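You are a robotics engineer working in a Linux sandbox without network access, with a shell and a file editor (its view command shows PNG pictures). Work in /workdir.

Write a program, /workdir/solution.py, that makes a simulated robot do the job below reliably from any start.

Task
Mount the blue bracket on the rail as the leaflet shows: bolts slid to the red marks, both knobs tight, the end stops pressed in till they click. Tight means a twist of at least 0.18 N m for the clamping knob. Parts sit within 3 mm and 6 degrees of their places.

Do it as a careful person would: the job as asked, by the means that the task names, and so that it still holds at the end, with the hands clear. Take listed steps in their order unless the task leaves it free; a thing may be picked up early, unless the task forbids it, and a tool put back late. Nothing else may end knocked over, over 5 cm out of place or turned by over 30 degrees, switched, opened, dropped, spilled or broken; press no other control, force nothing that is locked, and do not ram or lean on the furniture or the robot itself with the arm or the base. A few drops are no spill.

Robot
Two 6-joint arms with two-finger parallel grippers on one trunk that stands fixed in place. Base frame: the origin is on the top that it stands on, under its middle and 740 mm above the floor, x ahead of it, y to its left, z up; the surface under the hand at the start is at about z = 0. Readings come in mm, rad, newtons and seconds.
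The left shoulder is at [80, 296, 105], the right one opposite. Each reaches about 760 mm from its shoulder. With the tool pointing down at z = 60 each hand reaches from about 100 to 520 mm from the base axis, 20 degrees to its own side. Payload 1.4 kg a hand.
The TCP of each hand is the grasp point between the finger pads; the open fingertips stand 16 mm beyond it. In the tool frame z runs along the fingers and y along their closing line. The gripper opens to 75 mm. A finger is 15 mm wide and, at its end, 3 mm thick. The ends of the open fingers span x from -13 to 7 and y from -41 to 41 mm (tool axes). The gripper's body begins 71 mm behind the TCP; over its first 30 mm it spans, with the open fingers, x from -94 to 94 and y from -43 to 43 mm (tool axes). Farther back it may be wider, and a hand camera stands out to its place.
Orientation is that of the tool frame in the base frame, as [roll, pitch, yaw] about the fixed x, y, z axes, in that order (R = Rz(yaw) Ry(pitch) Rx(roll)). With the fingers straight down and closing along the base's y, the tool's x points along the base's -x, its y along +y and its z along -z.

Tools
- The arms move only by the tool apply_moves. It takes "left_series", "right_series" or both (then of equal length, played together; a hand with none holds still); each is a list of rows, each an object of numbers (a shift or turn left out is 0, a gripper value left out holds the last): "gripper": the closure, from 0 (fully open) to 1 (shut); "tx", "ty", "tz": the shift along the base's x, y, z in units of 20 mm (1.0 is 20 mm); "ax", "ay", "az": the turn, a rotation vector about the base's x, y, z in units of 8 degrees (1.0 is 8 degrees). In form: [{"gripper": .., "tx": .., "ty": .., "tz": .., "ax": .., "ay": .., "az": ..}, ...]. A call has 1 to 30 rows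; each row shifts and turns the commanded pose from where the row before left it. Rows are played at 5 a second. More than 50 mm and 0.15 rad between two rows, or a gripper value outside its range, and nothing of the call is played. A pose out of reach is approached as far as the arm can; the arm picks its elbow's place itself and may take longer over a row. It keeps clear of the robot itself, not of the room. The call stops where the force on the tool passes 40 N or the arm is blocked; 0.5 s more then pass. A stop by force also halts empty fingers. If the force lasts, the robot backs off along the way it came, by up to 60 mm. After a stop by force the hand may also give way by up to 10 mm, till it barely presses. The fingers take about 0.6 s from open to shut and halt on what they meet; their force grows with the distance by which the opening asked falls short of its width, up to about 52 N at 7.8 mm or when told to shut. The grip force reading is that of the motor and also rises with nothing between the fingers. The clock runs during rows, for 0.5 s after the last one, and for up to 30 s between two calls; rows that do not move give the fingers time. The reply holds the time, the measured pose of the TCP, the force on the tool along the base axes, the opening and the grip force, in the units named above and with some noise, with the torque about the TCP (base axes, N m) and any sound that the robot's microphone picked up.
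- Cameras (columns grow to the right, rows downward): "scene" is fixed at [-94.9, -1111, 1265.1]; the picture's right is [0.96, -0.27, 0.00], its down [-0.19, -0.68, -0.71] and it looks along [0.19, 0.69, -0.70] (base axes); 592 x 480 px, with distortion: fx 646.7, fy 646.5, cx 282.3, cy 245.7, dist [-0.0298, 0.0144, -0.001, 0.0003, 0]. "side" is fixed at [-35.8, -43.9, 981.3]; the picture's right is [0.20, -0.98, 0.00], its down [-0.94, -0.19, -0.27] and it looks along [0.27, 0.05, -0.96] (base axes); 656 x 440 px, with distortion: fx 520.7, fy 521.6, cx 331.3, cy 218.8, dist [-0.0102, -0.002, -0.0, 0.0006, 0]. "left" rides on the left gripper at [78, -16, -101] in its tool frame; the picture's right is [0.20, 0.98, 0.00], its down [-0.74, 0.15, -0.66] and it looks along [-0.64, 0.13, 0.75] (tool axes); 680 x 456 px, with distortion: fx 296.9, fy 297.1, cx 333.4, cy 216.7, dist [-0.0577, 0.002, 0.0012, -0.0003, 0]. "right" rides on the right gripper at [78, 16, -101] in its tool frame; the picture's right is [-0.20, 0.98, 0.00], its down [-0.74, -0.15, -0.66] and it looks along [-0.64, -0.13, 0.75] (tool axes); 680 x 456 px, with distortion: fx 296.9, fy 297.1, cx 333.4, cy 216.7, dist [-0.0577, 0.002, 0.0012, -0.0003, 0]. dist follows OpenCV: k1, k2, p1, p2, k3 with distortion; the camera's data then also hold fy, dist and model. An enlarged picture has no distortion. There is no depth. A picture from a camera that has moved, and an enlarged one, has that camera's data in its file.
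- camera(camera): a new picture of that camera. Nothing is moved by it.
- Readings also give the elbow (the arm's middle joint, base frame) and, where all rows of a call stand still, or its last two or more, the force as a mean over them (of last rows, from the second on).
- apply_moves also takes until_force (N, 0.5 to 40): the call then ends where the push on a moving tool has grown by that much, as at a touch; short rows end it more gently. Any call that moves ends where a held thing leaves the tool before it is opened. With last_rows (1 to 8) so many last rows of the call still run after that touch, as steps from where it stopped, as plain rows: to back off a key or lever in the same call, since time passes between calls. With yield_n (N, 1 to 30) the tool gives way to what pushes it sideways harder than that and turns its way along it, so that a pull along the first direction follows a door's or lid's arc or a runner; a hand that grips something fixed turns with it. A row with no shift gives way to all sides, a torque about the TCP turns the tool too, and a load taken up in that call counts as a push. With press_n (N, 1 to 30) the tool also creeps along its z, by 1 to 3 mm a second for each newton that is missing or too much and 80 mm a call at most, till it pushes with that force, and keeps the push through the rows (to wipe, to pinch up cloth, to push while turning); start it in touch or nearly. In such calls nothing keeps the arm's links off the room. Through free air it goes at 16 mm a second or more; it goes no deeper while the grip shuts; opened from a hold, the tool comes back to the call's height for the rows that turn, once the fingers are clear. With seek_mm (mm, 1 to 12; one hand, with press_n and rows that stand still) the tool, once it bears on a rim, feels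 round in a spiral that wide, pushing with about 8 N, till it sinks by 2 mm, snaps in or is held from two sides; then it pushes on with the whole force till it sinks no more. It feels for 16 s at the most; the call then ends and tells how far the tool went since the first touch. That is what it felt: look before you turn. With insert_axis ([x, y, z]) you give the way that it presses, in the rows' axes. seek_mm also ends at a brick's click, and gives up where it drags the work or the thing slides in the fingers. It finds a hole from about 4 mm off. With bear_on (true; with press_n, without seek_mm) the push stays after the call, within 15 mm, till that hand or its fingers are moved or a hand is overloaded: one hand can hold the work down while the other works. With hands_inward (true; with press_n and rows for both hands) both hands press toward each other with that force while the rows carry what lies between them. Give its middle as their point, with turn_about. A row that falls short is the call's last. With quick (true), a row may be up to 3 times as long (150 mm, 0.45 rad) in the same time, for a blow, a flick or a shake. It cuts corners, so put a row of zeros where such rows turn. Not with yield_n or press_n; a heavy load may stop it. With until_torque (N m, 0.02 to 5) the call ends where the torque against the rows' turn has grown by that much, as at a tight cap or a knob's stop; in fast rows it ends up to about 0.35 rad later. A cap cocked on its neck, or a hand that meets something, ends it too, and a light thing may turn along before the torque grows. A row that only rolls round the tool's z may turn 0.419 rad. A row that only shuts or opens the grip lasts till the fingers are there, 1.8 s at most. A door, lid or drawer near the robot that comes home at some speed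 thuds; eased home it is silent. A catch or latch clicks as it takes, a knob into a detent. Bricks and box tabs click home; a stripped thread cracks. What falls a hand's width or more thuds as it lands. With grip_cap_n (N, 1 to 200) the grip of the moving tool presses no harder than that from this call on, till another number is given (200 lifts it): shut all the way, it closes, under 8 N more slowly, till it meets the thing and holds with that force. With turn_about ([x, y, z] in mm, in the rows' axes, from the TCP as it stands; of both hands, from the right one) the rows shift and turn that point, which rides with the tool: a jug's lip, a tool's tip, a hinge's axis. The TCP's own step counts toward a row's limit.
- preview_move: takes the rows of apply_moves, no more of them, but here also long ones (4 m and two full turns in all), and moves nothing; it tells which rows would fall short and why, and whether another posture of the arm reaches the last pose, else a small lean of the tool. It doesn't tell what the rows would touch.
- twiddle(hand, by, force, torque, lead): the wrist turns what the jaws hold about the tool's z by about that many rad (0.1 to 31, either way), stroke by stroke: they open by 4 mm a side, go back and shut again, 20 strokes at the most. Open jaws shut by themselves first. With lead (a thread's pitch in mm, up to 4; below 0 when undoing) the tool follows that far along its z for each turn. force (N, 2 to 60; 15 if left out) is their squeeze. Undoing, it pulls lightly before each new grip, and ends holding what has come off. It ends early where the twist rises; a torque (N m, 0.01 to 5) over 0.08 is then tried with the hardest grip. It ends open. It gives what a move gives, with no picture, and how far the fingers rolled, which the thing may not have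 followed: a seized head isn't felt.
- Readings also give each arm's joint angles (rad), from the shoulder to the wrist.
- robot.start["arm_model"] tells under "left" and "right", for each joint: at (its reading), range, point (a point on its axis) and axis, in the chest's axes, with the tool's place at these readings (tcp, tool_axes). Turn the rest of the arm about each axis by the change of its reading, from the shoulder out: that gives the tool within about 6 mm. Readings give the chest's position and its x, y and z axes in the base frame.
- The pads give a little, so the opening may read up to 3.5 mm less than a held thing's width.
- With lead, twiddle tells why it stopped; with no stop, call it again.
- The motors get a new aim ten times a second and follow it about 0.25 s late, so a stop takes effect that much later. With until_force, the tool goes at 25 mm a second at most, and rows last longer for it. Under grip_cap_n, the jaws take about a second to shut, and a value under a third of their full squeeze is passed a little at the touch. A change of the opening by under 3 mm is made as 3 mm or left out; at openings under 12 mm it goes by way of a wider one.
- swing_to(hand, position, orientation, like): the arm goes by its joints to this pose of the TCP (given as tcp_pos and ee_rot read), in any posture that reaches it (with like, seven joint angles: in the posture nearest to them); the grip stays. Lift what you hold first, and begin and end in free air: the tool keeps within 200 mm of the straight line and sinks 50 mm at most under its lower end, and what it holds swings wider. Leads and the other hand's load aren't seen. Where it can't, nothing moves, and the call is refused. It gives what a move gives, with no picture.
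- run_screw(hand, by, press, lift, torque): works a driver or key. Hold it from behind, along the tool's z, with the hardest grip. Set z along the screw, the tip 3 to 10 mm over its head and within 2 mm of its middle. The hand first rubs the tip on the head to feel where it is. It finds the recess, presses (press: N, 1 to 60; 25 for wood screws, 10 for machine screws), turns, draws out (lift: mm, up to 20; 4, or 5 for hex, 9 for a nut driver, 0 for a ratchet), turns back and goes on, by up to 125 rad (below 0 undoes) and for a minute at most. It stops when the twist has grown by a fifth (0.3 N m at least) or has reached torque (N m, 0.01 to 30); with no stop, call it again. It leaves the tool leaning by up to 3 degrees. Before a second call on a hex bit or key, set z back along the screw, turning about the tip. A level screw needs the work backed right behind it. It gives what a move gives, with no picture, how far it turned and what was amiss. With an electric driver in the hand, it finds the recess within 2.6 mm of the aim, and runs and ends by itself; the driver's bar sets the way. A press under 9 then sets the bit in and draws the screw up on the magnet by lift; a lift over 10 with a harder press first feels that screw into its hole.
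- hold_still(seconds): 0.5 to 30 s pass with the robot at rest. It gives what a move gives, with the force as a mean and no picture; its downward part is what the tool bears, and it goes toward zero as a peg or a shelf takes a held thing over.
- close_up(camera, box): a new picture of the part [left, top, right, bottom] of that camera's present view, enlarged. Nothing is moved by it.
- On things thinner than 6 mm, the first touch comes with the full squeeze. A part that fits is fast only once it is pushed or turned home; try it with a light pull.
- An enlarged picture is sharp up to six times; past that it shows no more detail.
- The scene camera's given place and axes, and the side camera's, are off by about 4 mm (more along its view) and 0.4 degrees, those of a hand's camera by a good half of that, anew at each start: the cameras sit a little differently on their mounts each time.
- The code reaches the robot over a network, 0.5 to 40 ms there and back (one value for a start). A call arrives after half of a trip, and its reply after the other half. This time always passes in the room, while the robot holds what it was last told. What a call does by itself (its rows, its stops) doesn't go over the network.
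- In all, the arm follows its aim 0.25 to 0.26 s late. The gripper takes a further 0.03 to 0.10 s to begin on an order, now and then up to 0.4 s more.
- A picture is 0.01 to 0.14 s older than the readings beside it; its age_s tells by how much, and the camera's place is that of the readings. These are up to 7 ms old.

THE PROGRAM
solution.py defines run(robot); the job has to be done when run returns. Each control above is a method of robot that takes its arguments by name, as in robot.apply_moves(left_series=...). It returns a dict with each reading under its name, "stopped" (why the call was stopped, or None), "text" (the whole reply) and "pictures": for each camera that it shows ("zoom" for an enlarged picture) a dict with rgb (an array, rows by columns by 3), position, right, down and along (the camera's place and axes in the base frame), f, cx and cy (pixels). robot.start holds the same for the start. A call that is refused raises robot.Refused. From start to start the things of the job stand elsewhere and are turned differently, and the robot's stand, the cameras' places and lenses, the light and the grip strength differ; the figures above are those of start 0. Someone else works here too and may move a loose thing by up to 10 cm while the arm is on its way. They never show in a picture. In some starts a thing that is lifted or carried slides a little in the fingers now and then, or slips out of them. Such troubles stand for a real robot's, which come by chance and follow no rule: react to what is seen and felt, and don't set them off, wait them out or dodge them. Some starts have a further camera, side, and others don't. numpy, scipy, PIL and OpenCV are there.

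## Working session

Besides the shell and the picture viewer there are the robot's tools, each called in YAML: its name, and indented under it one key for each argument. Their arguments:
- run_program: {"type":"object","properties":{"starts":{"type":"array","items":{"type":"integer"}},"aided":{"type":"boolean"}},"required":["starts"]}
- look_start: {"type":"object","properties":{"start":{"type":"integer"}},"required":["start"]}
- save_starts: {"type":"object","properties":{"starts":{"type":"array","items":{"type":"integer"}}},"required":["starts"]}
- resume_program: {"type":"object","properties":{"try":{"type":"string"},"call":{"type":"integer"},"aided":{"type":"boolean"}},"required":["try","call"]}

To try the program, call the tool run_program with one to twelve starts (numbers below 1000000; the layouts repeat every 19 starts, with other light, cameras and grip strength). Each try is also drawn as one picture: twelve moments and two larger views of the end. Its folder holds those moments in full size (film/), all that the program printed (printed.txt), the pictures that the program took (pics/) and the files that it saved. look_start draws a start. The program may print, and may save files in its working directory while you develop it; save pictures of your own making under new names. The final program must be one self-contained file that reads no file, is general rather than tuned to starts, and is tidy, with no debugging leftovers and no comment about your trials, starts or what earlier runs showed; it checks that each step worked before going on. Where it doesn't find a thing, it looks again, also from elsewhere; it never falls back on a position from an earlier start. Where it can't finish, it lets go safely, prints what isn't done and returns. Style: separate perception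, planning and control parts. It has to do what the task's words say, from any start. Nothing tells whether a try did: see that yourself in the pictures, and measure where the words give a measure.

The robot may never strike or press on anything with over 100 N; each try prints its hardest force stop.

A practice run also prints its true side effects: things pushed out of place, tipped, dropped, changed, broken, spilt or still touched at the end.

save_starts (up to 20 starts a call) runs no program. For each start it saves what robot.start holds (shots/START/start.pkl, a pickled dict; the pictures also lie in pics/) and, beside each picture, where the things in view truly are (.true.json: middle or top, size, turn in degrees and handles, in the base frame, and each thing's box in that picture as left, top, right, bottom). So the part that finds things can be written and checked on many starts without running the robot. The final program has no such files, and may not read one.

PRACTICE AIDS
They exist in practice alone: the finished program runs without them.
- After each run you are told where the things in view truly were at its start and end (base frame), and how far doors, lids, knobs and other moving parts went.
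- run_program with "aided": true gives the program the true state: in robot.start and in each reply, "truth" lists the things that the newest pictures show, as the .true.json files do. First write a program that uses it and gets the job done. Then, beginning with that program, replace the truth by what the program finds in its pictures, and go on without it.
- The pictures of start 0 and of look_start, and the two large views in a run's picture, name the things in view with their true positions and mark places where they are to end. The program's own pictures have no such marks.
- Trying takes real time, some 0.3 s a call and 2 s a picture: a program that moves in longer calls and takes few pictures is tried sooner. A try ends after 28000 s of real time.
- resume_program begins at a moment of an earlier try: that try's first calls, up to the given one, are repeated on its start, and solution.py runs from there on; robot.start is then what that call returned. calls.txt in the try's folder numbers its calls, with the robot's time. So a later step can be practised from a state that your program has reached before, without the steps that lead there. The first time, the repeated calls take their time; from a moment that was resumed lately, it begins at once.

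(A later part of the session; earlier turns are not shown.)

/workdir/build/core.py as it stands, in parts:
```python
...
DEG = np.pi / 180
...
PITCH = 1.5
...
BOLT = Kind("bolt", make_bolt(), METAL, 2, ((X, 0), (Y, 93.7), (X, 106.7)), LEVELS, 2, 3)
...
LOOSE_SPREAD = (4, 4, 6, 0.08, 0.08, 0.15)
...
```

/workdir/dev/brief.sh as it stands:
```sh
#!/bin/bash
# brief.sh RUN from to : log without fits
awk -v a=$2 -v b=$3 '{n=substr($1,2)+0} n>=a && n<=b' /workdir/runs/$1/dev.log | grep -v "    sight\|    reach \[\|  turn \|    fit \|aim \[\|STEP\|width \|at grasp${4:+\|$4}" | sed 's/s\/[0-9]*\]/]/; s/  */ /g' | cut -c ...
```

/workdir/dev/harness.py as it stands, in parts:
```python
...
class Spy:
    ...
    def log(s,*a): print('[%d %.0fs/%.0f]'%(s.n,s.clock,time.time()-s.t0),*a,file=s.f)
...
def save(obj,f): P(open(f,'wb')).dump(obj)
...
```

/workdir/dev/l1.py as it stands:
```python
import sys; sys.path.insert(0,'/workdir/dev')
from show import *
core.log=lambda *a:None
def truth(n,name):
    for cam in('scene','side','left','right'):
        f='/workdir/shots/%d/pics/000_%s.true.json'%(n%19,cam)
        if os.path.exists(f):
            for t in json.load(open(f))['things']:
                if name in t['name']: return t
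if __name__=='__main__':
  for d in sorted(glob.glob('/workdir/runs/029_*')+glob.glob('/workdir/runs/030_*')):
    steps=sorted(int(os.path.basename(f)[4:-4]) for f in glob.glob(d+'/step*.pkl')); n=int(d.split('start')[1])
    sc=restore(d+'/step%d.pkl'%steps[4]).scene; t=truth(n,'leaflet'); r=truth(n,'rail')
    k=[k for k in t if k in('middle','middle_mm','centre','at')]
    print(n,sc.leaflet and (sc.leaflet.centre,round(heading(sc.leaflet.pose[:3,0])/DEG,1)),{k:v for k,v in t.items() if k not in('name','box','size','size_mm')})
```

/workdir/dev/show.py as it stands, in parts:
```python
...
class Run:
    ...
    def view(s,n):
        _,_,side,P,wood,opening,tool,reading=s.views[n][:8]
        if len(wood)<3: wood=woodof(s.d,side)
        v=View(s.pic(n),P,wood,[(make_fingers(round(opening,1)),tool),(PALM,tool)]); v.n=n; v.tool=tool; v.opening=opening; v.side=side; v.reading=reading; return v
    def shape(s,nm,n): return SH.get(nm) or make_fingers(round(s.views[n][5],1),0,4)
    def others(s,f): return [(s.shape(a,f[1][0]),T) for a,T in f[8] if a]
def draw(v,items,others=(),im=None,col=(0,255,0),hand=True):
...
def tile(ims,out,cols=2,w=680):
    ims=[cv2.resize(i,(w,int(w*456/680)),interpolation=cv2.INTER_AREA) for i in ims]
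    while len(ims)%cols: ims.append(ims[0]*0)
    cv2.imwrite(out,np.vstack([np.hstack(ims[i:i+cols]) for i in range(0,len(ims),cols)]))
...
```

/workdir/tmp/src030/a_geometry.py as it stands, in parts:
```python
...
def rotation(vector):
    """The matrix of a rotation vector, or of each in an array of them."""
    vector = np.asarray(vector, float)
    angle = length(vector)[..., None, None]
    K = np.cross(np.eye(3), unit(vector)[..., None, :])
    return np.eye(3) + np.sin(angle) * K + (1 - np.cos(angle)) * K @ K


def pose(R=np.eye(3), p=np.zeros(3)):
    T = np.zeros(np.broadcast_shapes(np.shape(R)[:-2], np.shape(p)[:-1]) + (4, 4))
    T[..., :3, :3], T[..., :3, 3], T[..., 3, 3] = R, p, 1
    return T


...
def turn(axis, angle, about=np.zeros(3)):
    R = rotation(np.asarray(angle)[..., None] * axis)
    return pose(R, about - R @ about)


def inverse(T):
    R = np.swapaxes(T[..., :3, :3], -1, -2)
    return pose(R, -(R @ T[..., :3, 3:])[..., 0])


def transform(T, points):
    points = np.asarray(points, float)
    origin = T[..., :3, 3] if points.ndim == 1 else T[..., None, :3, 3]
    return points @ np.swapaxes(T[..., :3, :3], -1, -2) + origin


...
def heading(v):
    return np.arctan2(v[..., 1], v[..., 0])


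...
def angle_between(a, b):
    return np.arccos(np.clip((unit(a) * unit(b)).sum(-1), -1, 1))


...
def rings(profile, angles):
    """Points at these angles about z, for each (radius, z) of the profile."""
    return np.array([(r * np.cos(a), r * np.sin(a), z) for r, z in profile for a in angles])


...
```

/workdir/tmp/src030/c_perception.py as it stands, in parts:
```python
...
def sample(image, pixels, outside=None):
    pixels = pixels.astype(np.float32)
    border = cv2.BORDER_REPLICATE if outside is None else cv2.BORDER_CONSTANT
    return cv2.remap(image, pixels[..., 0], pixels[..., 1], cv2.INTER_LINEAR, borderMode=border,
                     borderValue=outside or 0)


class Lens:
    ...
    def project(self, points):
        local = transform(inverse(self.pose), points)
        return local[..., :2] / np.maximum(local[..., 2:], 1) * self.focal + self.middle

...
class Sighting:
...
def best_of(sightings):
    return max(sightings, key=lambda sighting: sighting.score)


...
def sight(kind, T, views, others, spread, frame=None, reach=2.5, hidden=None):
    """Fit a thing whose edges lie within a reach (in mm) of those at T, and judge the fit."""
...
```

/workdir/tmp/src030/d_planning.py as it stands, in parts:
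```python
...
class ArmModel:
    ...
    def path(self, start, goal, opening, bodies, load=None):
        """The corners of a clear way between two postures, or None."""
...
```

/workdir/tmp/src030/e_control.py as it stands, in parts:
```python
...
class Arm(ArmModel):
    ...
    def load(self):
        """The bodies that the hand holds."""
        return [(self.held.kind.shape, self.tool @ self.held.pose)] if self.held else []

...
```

```bash
cd /workdir && for r in 39:140:200 45:270:300 45:400:520 46:1260:1330 47:360:420 42:230:300; do IFS=: read s a b <<< "$r"; echo "== $s"; dev/brief.sh 030_start$s $a $b "push" | grep -v "locate [A-Z]*.*score 0\.[0-3]" | head -50; done
```

```text
== 39
[148 296] locate BOLT pic 148 sup 0.32 col 0.75 strain 0.9 score 0.62 [367.3 483.8 18.4] tilt 0.4 0.4s
[148 296] settled BOLT pic 148 sup 0.33 col 0.75 strain 0.1 score 0.62 [367.4 483.6 18.5] tilt 0.1 0.0s
[148 296] plan bolt left 2.1 end -1 lean 0 [367.8 482.7 78. ] 22.0 None
[151 301] locate BOLT pic 151 sup 0.47 col 0.96 strain 2.4 score 0.84 [365. 483.8 16.2] tilt 0.8 0.5s
[151 301] settled BOLT pic 151 sup 0.46 col 0.95 strain 0.8 score 0.84 [364.9 484. 15.8] tilt 0.4 0.0s
[151 301] plan bolt left 0.6 end -1 lean 0 [365.3 483. 75.3] 22.0 None
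[154 304] locate BOLT pic 154 sup 0.48 col 0.95 strain 0.8 score 0.86 [365. 484.1 16.3] tilt 0.7 0.5s
[154 304] settled BOLT pic 154 sup 0.47 col 0.95 strain 1.0 score 0.85 [365. 484.2 16.1] tilt 0.5 0.0s
[154 304] plan bolt left -1.7 end -1 lean 0 [365.4 483.2 75.6] 22.0 None
[157 308] locate BOLT pic 157 sup 0.48 col 0.96 strain 0.1 score 0.86 [364.9 484.7 16.3] tilt 0.8 0.4s
[157 308] settled BOLT pic 157 sup 0.47 col 0.96 strain 1.0 score 0.85 [364.9 484.7 16.1] tilt 0.5 0.0s
[157 308] plan bolt left -7.3 end -1 lean 0 [365.2 483.7 75.6] 22.0 None
[160 312] locate BOLT pic 160 sup 0.47 col 0.96 strain 0.1 score 0.85 [364.4 484.8 16.3] tilt 0.7 0.4s
[160 312] settled BOLT pic 160 sup 0.46 col 0.96 strain 0.9 score 0.84 [364.3 484.9 16.1] tilt 0.4 0.0s
[160 312] plan bolt left -21.4 end -1 lean 0 [364.7 483.9 75.6] 22.0 None
[163 315] locate BOLT pic 163 sup 0.46 col 0.96 strain 0.8 score 0.84 [364.7 484.4 16. ] tilt 0.7 0.5s
[163 315] settled BOLT pic 163 sup 0.45 col 0.95 strain 0.7 score 0.83 [364.6 484.5 15.7] tilt 0.4 0.0s
[163 315] plan bolt left -56.5 end -1 lean 0 [365. 483.5 75.2] 22.0 None
[166 319] locate BOLT pic 166 sup 0.47 col 0.96 strain 0.9 score 0.85 [364.5 484.6 16.2] tilt 0.7 0.5s
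[166 319] settled BOLT pic 166 sup 0.46 col 0.96 strain 0.7 score 0.83 [364.4 484.7 16. ] tilt 0.4 0.0s
[166 319] TROUBLE the bolt isn't seen clearly
[182 351] locate BOLT pic 182 sup 0.51 col 0.95 strain 2.1 score 0.88 [366.4 483.5 13.4] tilt 0.9 0.4s
[182 351] settled BOLT pic 182 sup 0.50 col 0.94 strain 1.1 score 0.87 [366.6 483.6 13. ] tilt 0.5 0.0s
[182 351] plan bolt left 2.1 end -1 lean 0 [366.2 484.3 72.5] 22.0 None
[186 361] locate BOLT pic 186 sup 0.47 col 0.93 strain 1.0 score 0.84 [368.1 481.4 16.9] tilt 1.2 0.4s
[186 361] settled BOLT pic 186 sup 0.45 col 0.94 strain 1.4 score 0.82 [367.7 481.9 18. ] tilt 0.5 0.0s
[186 361] plan bolt left 0.6 end -1 lean 1 [367.3 482.6 77.5] 22.0 None
[195 379] held 0.61 [ 0. 0.2 1.1 0.7 6.3 -1.6]
[199 390] held 0.59 [-0.2 -0.1 0.5 3.6 4.2 -9.5]
== 45
[270 539] locate BRACKET pic 270 sup 0.50 col 0.87 strain 0.3 score 0.85 [ 298. -206.5 33.4] tilt 0.5 0.7s
[270 539] settled BRACKET pic 270 sup 0.49 col 0.87 strain 0.2 score 0.83 [ 298. -206.6 33.6] tilt 0.2 0.0s
[270 539] plan bracket right 0.7 end 0 lean 0 [ 321.2 -205.6 89.5] 17.0 None
[281 562] held 0.85 [ 1. -0.3 -1.2 -0.2 0.6 4.3]
[282 565] ! apply_moves stopped in row 8 (right hand): the held thing left the tool; the commanded pose is now the measured one stopped in r
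[282 565] TROUBLE the right arm stopped: stopped in row 8 (right hand): the held thing left the tool; the commanded pose is now the measured
[297 588] locate BRACKET pic 297 sup 0.71 col 0.91 strain 0.5 score 1.07 [ 314.3 -154.5 32.8] tilt 1.1 0.7s
[297 588] settled BRACKET pic 297 sup 0.71 col 0.91 strain 0.1 score 1.07 [ 314.4 -154.9 33.1] tilt 0.1 0.0s
[297 588] plan bracket right 2.3 end 0 lean 7 [ 337.5 -152.5 89. ] 17.0 None
== 45
[403 791] held 0.87 [ -1.4 -0.1 -0.5 -2.1 -20.9 2.4]
[409 806] mounted bolt 1 0.63 [ 2.4 -0.1 0. 0.5 -1. 14.5]
[410 806] held 0.89 [ -0.2 0. 0.3 -2.7 -17.9 -3.2]
[419 825] held 0.89 [-0.1 0. 0.2 -1.5 -3.1 -3.2]
[422 828] held 0.88 [-0.1 0. 0.2 -1.8 -5. -1.9]
[424 830] entered [-0. 1.7 -7.3]
[429 835] mounted washer 1 0.83 [ -1.2 -0.6 -0.1 26.7 -10.1 3.7]
[429 835] DONE washer 1
[429 835] plan knob right 2.3 end 1 lean 0 [ 226.6 -172.1 77.8] 43.0 None
[434 851] TROUBLE the knob isn't where it was
[450 881] locate KNOB pic 450 sup 0.49 col 0.68 strain 7.8 score 0.73 [ 234.6 -197.7 25.9] tilt 89.9 0.9s
[450 881] settled KNOB pic 450 sup 0.49 col 0.68 strain 7.8 score 0.73 [ 234.6 -197.7 25.9] tilt 89.9 0.0s
[450 881] plan knob right 18.0 end 0 lean 40 [ 241.5 -207.6 74.5] 43.0 [264.1 113. 24.7]
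[453 890] locate KNOB pic 453 sup 0.46 col 0.72 strain 2.9 score 0.73 [ 235.7 -198.5 31.1] tilt 88.1 0.9s
[453 890] settled KNOB pic 453 sup 0.38 col 0.72 strain 0.0 score 0.67 [ 235.4 -198.3 30.3] tilt 90.0 0.0s
[453 890] plan knob right 18.1 end 0 lean 30 [ 239.6 -208.1 79.9] 43.0 [264.1 113. 24.7]
[456 899] locate KNOB pic 456 sup 0.48 col 0.79 strain 0.3 score 0.79 [ 234.8 -198.2 29.6] tilt 89.4 0.9s
[456 899] settled KNOB pic 456 sup 0.48 col 0.79 strain 0.0 score 0.79 [ 234.8 -198.1 29.4] tilt 89.9 0.0s
[456 899] plan knob right 14.3 end 0 lean 30 [ 239. -207.9 79.1] 43.0 [264.1 113. 24.7]
[465 921] held 0.88 [ 0.1 0.2 1.2 -0.8 -25.2 -2. ]
[475 946] TROUBLE the knob isn't where it was
[493 988] locate KNOB pic 493 sup 0.61 col 0.78 strain 2.2 score 0.91 [260.9 115.6 12.6] tilt 5.1 0.6s
[493 988] settled KNOB pic 493 sup 0.61 col 0.78 strain 2.2 score 0.91 [260.9 115.6 12.6] tilt 5.1 0.0s
[493 988] plan knob left 2.1 end -1 lean 5 [260.6 118. 69.2] 43.0 None
[497 997] locate KNOB pic 497 sup 0.49 col 0.72 strain 0.1 score 0.77 [262.2 114.6 11.3] tilt 0.1 0.9s
[497 997] settled KNOB pic 497 sup 0.49 col 0.72 strain 0.0 score 0.77 [262.1 114.7 11.4] tilt 0.0 0.0s
[497 997] plan knob left 0.6 end -1 lean 0 [261.8 115.6 68.1] 43.0 None
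[507 1019] held 0.85 [-0.7 0. -0.2 -2.8 -7. 4.6]
[512 1032] mounted bolt -1 0.67 [ 0.9 0.1 -0. -0.4 -0.3 -12.2]
[513 1032] held 0.90 [-0. 0.1 0.1 -0.7 0.4 -1.3]
[519 1042] held 0.83 [ 0.1 -0. 0. 0.7 5. 1.1]
== 46
[1260 1864] mounted end stop 1 1.13 [ 0.4 0.7 0.3 0.6 2.1 -3.8]
[1265 1872] mounted end stop 1 1.14 [ 0.5 0.7 0.2 -0. 2.4 -6.5]
[1267 1875] press 6.0 [ 0.6 -0.1 2.4 -0.6 -5.1 0.6] [ 0. 0. 0. 0.5 4. -0.5] [-0.3 -1.9 11.8]
[1268 1876] press 9.0 [-1.2 1. 3. -0. -5.2 -3.2] [0. 0. 0. 0.5 8.2 2. ] [ 0.6 -1.7 14. ]
[1269 1877] press 12.0 [-0.1 1. 4.6 -1.7 -5.2 -2.1] [ 0. 0. 0. 1.8 12.4 3.7] [ 0.4 -1.2 17.2]
[1270 1878] press 15.0 [-1.2 0.8 6. -1.8 -5.2 -3.2] [ 0. 0. 0. 3.3 16.6 6.3] [-1.3 -0.1 17.2]
[1271 1879] ! apply_moves None heard: snap
[1271 1879] press 18.0 [ 3. 1.5 8.9 -3.6 -7.3 -1.1] [ 0. 0. 0. 6.2 22.4 7.2] [-0.9 0.8 19.7]
[1275 1883] mounted end stop 1 1.13 [ 0.3 0.5 -0.4 1.7 0.5 -7.3]
[1275 1883] DONE end stop 1
[1275 1883] TROUBLE no way to take the end stop
[1292 1942] locate STOP pic 1292 sup 0.59 col 0.83 strain 3.6 score 0.90 [ 345.5 -234.6 8. ] tilt 92.4 1.0s
[1292 1942] settled STOP pic 1292 sup 0.59 col 0.83 strain 0.6 score 0.92 [ 346.1 -234.7 6.2] tilt 90.1 0.0s
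[1292 1942] plan end stop right 21.0 end 0 lean 38 [ 334. -234. 55.] 44.0 [ 347. -365.1 24.3]
[1295 1964] locate STOP pic 1295 sup 0.32 col 0.35 strain 2.3 score 0.45 [ 346.9 -234.9 8.5] tilt 91.7 0.9s
[1295 1964] TROUBLE the end stop isn't where it was
[1312 1998] locate STOP pic 1312 sup 0.60 col 0.85 strain 2.5 score 0.92 [ 346.7 -234.9 6.1] tilt 91.8 0.9s
[1312 1998] settled STOP pic 1312 sup 0.60 col 0.85 strain 0.1 score 0.94 [ 346.9 -234.8 5.5] tilt 90.1 0.0s
[1312 1998] plan end stop right 23.6 end 0 lean 0 [ 341.9 -234.5 56.5] 44.0 [ 347.5 -364.3 18. ]
[1315 2017] locate STOP pic 1315 sup 0.69 col 0.93 strain 0.4 score 1.06 [ 345.9 -233.4 6.6] tilt 92.1 1.5s
[1315 2017] settled STOP pic 1315 sup 0.70 col 0.93 strain 0.1 score 1.07 [ 346.1 -233.5 6.2] tilt 90.1 0.0s
[1315 2017] plan end stop right 22.1 end 0 lean 0 [ 341.1 -233.2 57.2] 44.0 [ 347.5 -364.3 18. ]
[1324 2050] held 1.04 [ 0.5 -0.1 0.2 1.5 -10.2 -3.4]
== 47
[364 623] held 0.82 [ -0.2 0. 0.3 -1.6 -11.3 1.9]
[369 632] held 0.84 [-0.2 0. 0.2 -1.8 -8.6 1.5]
[371 634] entered [-0.3 0.8 -9.2]
[376 639] mounted washer 1 1.09 [ 2.4 0.2 -0. -2.3 0.6 -1.1]
[376 639] DONE washer 1
[376 639] plan knob right 2.5 end -1 lean 7 [ 224.3 -170.9 81.9] 43.0 None
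[381 653] TROUBLE the knob isn't where it was
[397 682] locate KNOB pic 397 sup 0.41 col 0.43 strain 3.2 score 0.56 [ 293.2 -203.7 23.6] tilt 3.6 0.8s
[397 682] settled KNOB pic 397 sup 0.43 col 0.43 strain 0.1 score 0.60 [ 293.3 -203.8 23.4] tilt 0.1 0.0s
[397 682] plan knob right 2.5 end -1 lean 7 [ 229.9 -263.9 75.1] 43.0 None
[400 687] locate KNOB pic 400 sup 0.40 col 0.73 strain 3.6 score 0.67 [ 230.6 -261.7 24.7] tilt 4.8 1.0s
[400 687] settled KNOB pic 400 sup 0.43 col 0.72 strain 0.2 score 0.72 [ 230.9 -261.8 25. ] tilt 0.2 0.0s
[400 687] plan knob right 1.0 end -1 lean 8 [ 229.1 -260.2 81.5] 43.0 None
[409 705] held 0.82 [-0.1 0. 0.7 -1.9 -9.7 -3.2]
[414 718] mounted bolt -1 0.64 [ 2.5 -0.2 0. 1. 1.3 -10.8]
[415 718] held 0.78 [-0.1 0. 0.2 -0.9 -0.2 -5.3]
== 42
[234 385] locate BRACKET pic 234 sup 0.68 col 0.93 strain 0.3 score 1.05 [ 296.2 -267.6 35.8] tilt 0.5 0.6s
[234 385] settled BRACKET pic 234 sup 0.68 col 0.93 strain 0.8 score 1.04 [ 296.2 -267.6 35.9] tilt 0.4 0.0s
[234 385] plan bracket right 0.6 end 0 lean 7 [ 319.1 -263. 91.6] 17.0 None
[241 400] ! apply_moves stopped in row 13 (right hand): the held thing left the tool; the commanded pose is now the measured one stopped in 
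[241 400] TROUBLE the right arm stopped: stopped in row 13 (right hand): the held thing left the tool; the commanded pose is now the measure
[257 428] locate BRACKET pic 257 sup 0.75 col 0.94 strain 1.7 score 1.12 [ 298.3 -268.4 34.7] tilt 1.1 0.8s
[257 428] settled BRACKET pic 257 sup 0.74 col 0.94 strain 1.0 score 1.11 [ 298.3 -268.7 34.5] tilt 0.5 0.0s
[257 428] plan bracket right 2.3 end 0 lean 7 [ 320.7 -262.2 90.5] 17.0 None
[261 438] locate BRACKET pic 261 sup 0.65 col 0.91 strain 0.5 score 1.01 [ 298.3 -267.5 35.7] tilt 0.4 0.7s
[261 438] settled BRACKET pic 261 sup 0.64 col 0.91 strain 0.2 score 1.00 [ 298.3 -267.6 35.7] tilt 0.2 0.0s
[261 438] plan bracket right 0.8 end 0 lean 7 [ 320.7 -261.1 91.7] 17.0 None
[271 458] held 1.01 [ 0.1 -0.1 -0. -1.5 -5. -0.1]
[276 473] held 0.98 [ 0.6 0.2 3.4 -2.4 0.2 -0.1]
[281 481] held 1.03 [-0.1 -0.1 0.4 2. -1.6 0.1]
[283 483] entered [ 0. 0.9 -8.3]
[285 485] held 1.02 [ 0. -0. 0. 0.3 0.5 0.4]
[288 488] held 1.00 [ 0. -0. 0. 0. -0.4 0. ]
[290 491] lowered [-0.5 0.1 53.3]
[295 495] mounted bracket 0 1.01 [-0.5 0.1 -0. 6.6 1.9 -1.4]
[295 495] DONE bracket 0
[295 495] plan washer left 3.7 end 1 lean 0 [276.8 136.8 72.8] 36.0 None
[300 510] locate WASHER pic 300 sup 0.64 col 0.83 strain 0.5 score 0.97 [277.5 137.5 22.9] tilt 2.5 0.1s
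[300 510] settled WASHER pic 300 sup 0.62 col 0.83 strain 0.3 score 0.96 [277.1 137. 24. ] tilt 0.2 0.0s
[300 510] plan washer left 2.2 end 1 lean 0 [276.4 136.3 76. ] 36.0 None
```

```bash
cd /workdir && cat > dev/n1.py <<'EOF'
import sys; sys.path.insert(0,'/workdir/dev')
from show import *
core.log=lambda *a:None
r=Run('030_start56'); ims=[]
def leaning(kind,found,view,others):
    centre=transform(found.pose,kind.shape.centre)
    hidden=view.hidden(others,kind.colour,centre[2])
    axes=rotation(np.outer(np.arange(0,360,45)*DEG+heading(found.pose[:3,2]),Z))@X
    best=best_of(sight(kind,turn(axis,tilt*DEG,centre)@found.pose,[view],others,(4,4,6,0.2,0.2,0.2),reach=4,hidden=hidden) for axis in axes for tilt in (25,50))
    return sight(kind,best.pose,[view],others,LOOSE_SPREAD,hidden=hidden)
for n in (199,202,219,224,227,231,239,329,332,335,342,353,375,378,381,385):
    f=[f for f in r.fits if f[0]=='fit' and f[1][0]==n and f[2]=='locate'][0]
    v=r.view(n); others=r.others(f); found=Sighting(f[4],f[5],f[7],f[6]); t=time.time()
    g=leaning(BOLT,found,v,others)
    print(n,'%.2f -> %.2f (%.2f) tilt %.0f'%(found.score,g.score,g.support,angle_between(g.pose[:3,2],Z)/DEG),transform(g.pose,BOLT.shape.centre),'%.1fs'%(time.time()-t))
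    ims.append(draw(v,[(BOLT.shape,g.pose)],others))
tile(ims,'tmp/a.png',4,400)
EOF
python dev/n1.py
```

```text
199 0.52 -> 0.59 (0.43) tilt 76 [343.4 352.   15.1] 0.6s
202 0.13 -> 0.18 (0.12) tilt 49 [327.4 371.4  22.3] 0.6s
219 0.51 -> 0.48 (0.28) tilt 104 [344.3 349.4   8.3] 0.4s
224 0.43 -> 0.56 (0.34) tilt 76 [340.3 350.7  11.9] 0.4s
227 0.48 -> 0.49 (0.31) tilt 93 [345.4 350.9  -0.7] 0.5s
231 0.41 -> 0.53 (0.30) tilt 103 [342.7 353.   10.2] 0.4s
239 0.48 -> 0.48 (0.24) tilt 101 [350.8 357.6   7.7] 0.5s
329 0.48 -> 0.55 (0.34) tilt 92 [349.1 353.5  -1.8] 0.4s
332 0.53 -> 0.67 (0.49) tilt 76 [341.2 352.6  13.2] 0.4s
335 0.44 -> 0.47 (0.28) tilt 80 [345.9 354.7   3.2] 0.4s
342 0.44 -> 0.47 (0.29) tilt 97 [343.2 348.9  13.2] 0.4s
353 0.36 -> 0.44 (0.28) tilt 85 [345.4 361.2   9. ] 0.4s
375 0.43 -> 0.55 (0.34) tilt 71 [348.6 352.4   2.7] 0.4s
378 0.48 -> 0.62 (0.46) tilt 76 [340.6 351.4  11.8] 0.5s
381 0.49 -> 0.56 (0.36) tilt 76 [342.  350.8  14.3] 0.4s
385 0.49 -> 0.52 (0.31) tilt 93 [345.  354.7   6.9] 0.4s
```

View /workdir/tmp/a.png

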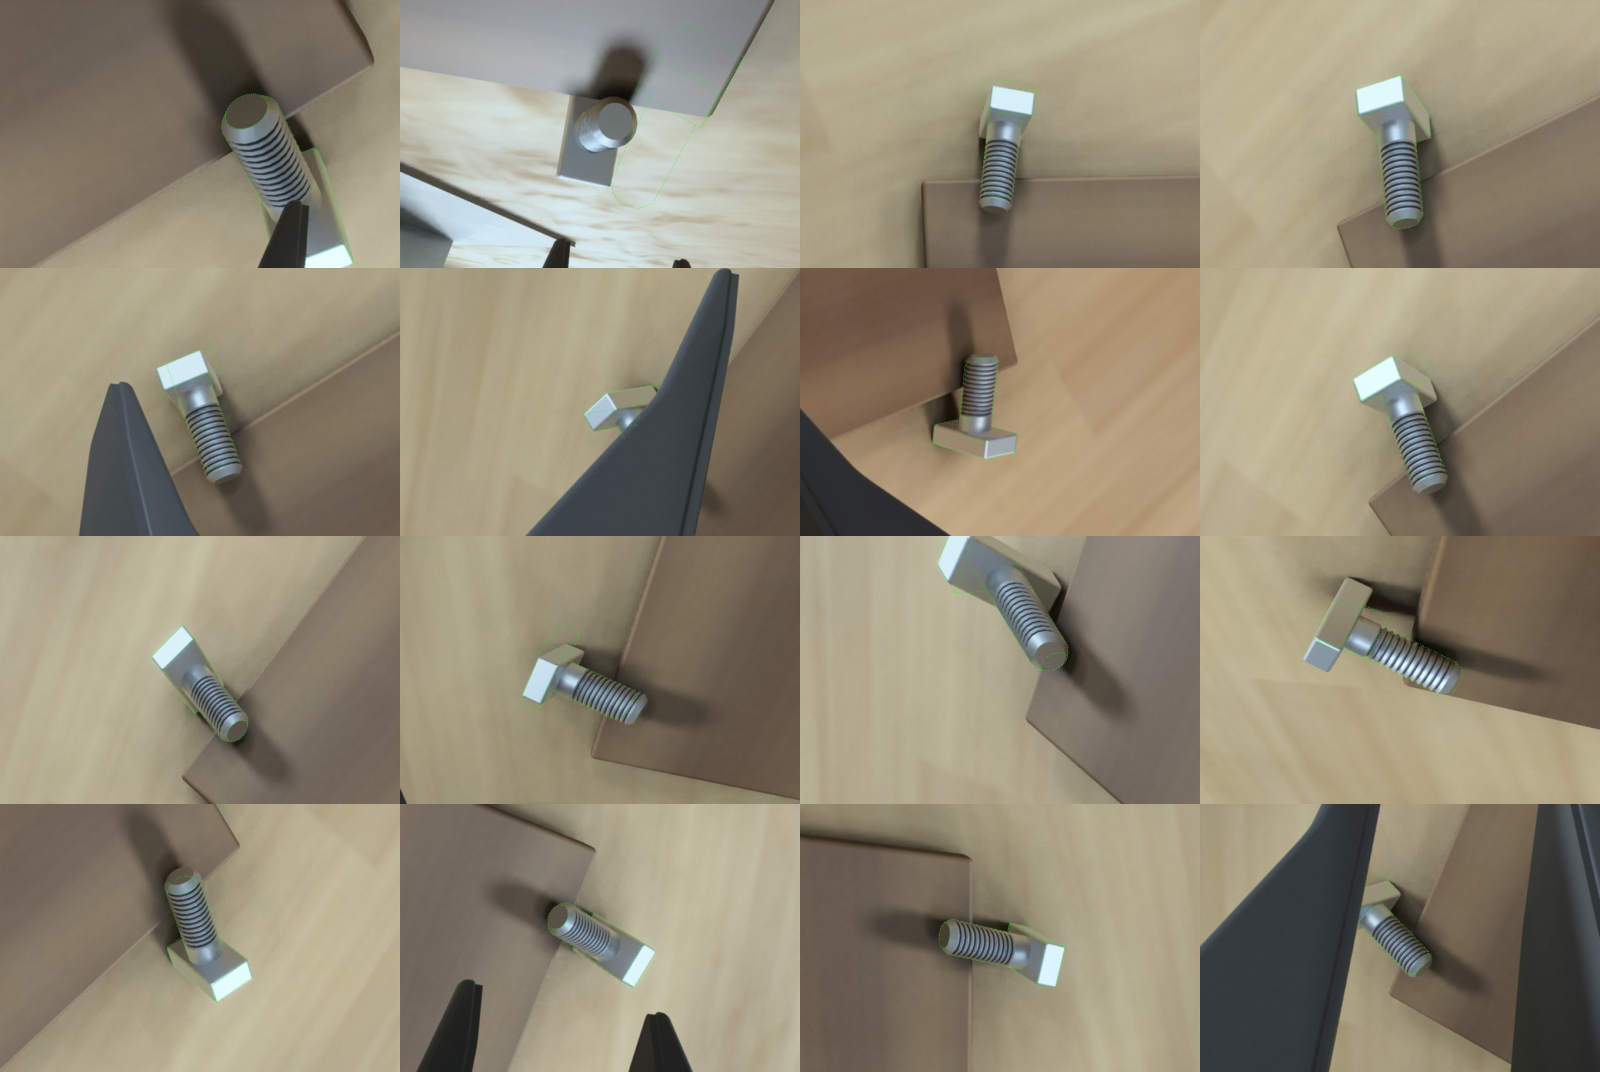

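```bash
cd /workdir && cat > dev/n2.py <<'EOF'
import sys; sys.path.insert(0,'/workdir/dev')
from show import *
from l1 import truth
core.log=lambda *a:None
def thread(T,view):
    eye=transform(inverse(T),view.eye); z=np.arange(13,28,0.1)
    lines=rings([(5,h) for h in z],heading(eye)+np.array([-0.3,0,0.3])).reshape(len(z),3,3)
    level=np.log(sample(view.image,view.project(transform(T,lines))).sum(-1)+30)
    level=(level-level.mean(0))*np.hanning(len(z))[:,None]
    waves=np.exp(2j*np.pi*np.outer(np.linspace(0.75,1.3,12)/PITCH,z))
    return (4*abs(waves@level)/len(z)).min(1).max()
if __name__=='__main__':
  out=[]
  for d in sorted(glob.glob('/workdir/runs/029_*')+glob.glob('/workdir/runs/030_*')):
    r=Run(os.path.basename(d))
    for f in r.fits:
        if f[0]=='fit' and f[2]=='locate' and f[3]=='BOLT':
            s=Sighting(f[4],f[5],f[7],f[6])
            if s.score>0.4:
                v=r.view(f[1][0]); c=transform(f[4],BOLT.shape.centre)
                out.append((os.path.basename(d),f[1][0],s.score,thread(f[4],v),angle_between(f[4][:3,2],v.eye-c)/DEG,c))
  pickle.dump(out,open('/workdir/tmp/thread.pkl','wb'))
  a=np.array([o[2:5] for o in out])
  import PIL.Image,PIL.ImageDraw as Dr
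  im=PIL.Image.new('RGB',(900,600),'white'); dr=Dr.Draw(im)
  for s,t,ang in a:
    x,y=(s-0.35)*1300,590-np.sqrt(t)*700; dr.ellipse([x-3,y-3,x+3,y+3],fill='red' if ang<25 else 'orange' if ang<40 else 'blue')
  for t in(0.01,0.02,0.05,0.1,0.2,0.4): dr.text((0,590-np.sqrt(t)*700),str(t),fill='black')
  for s in(0.4,0.5,0.6,0.7,0.8,0.9): dr.text(((s-0.35)*1300,585),str(s),fill='black')
  im.save('/workdir/tmp/a.png'); print(len(a))
EOF
time python dev/n2.py
```

```text
345
real	0m23.971s
user	0m19.565s
sys	0m0.407s
```

View /workdir/tmp/a.png

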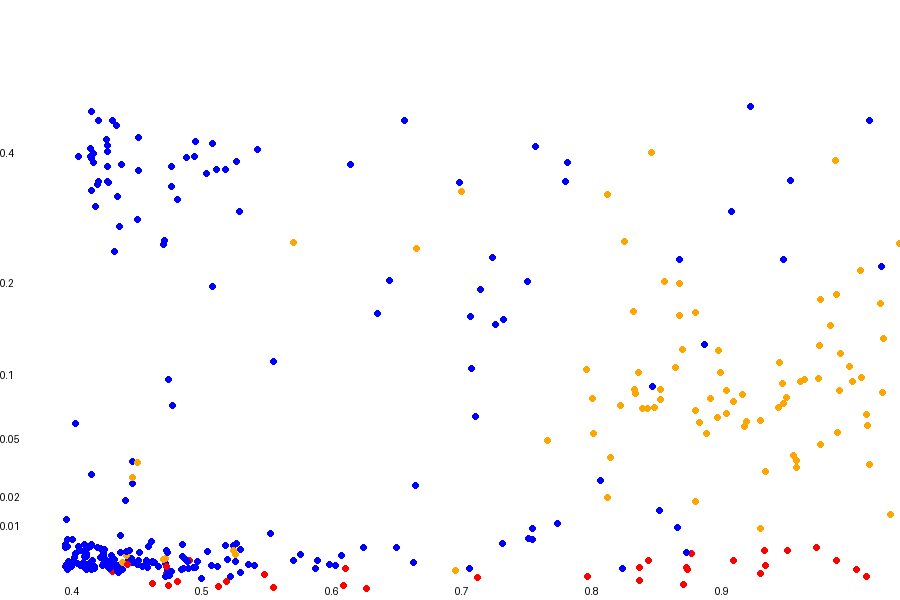

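```bash
cd /workdir && cat > dev/n3.py <<'EOF'
import sys; sys.path.insert(0,'/workdir/dev')
from show import *
out=pickle.load(open('/workdir/tmp/thread.pkl','rb'))
sel=[o for o in out if (o[2]>0.64 and o[3]<0.025 and o[4]>25) or (o[2]<0.6 and o[3]>0.015 and '56' not in o[0])]
ims=[]
for o in sel:
    r=Run(o[0]); f=[f for f in r.fits if f[0]=='fit' and f[1][0]==o[1] and f[2]=='locate'][0]; v=r.view(o[1])
    im=draw(v,[(BOLT.shape,f[4])],r.others(f)); cv2.putText(im,'%s:%d s%.2f t%.3f a%.0f'%(o[0][9:],o[1],o[2],o[3],o[4]),(4,34),0,1.2,(0,255,255),3); ims.append(im)
print(len(ims)); tile(ims,'tmp/a.png',6,280)
EOF
python dev/n3.py
```

```text
27
```

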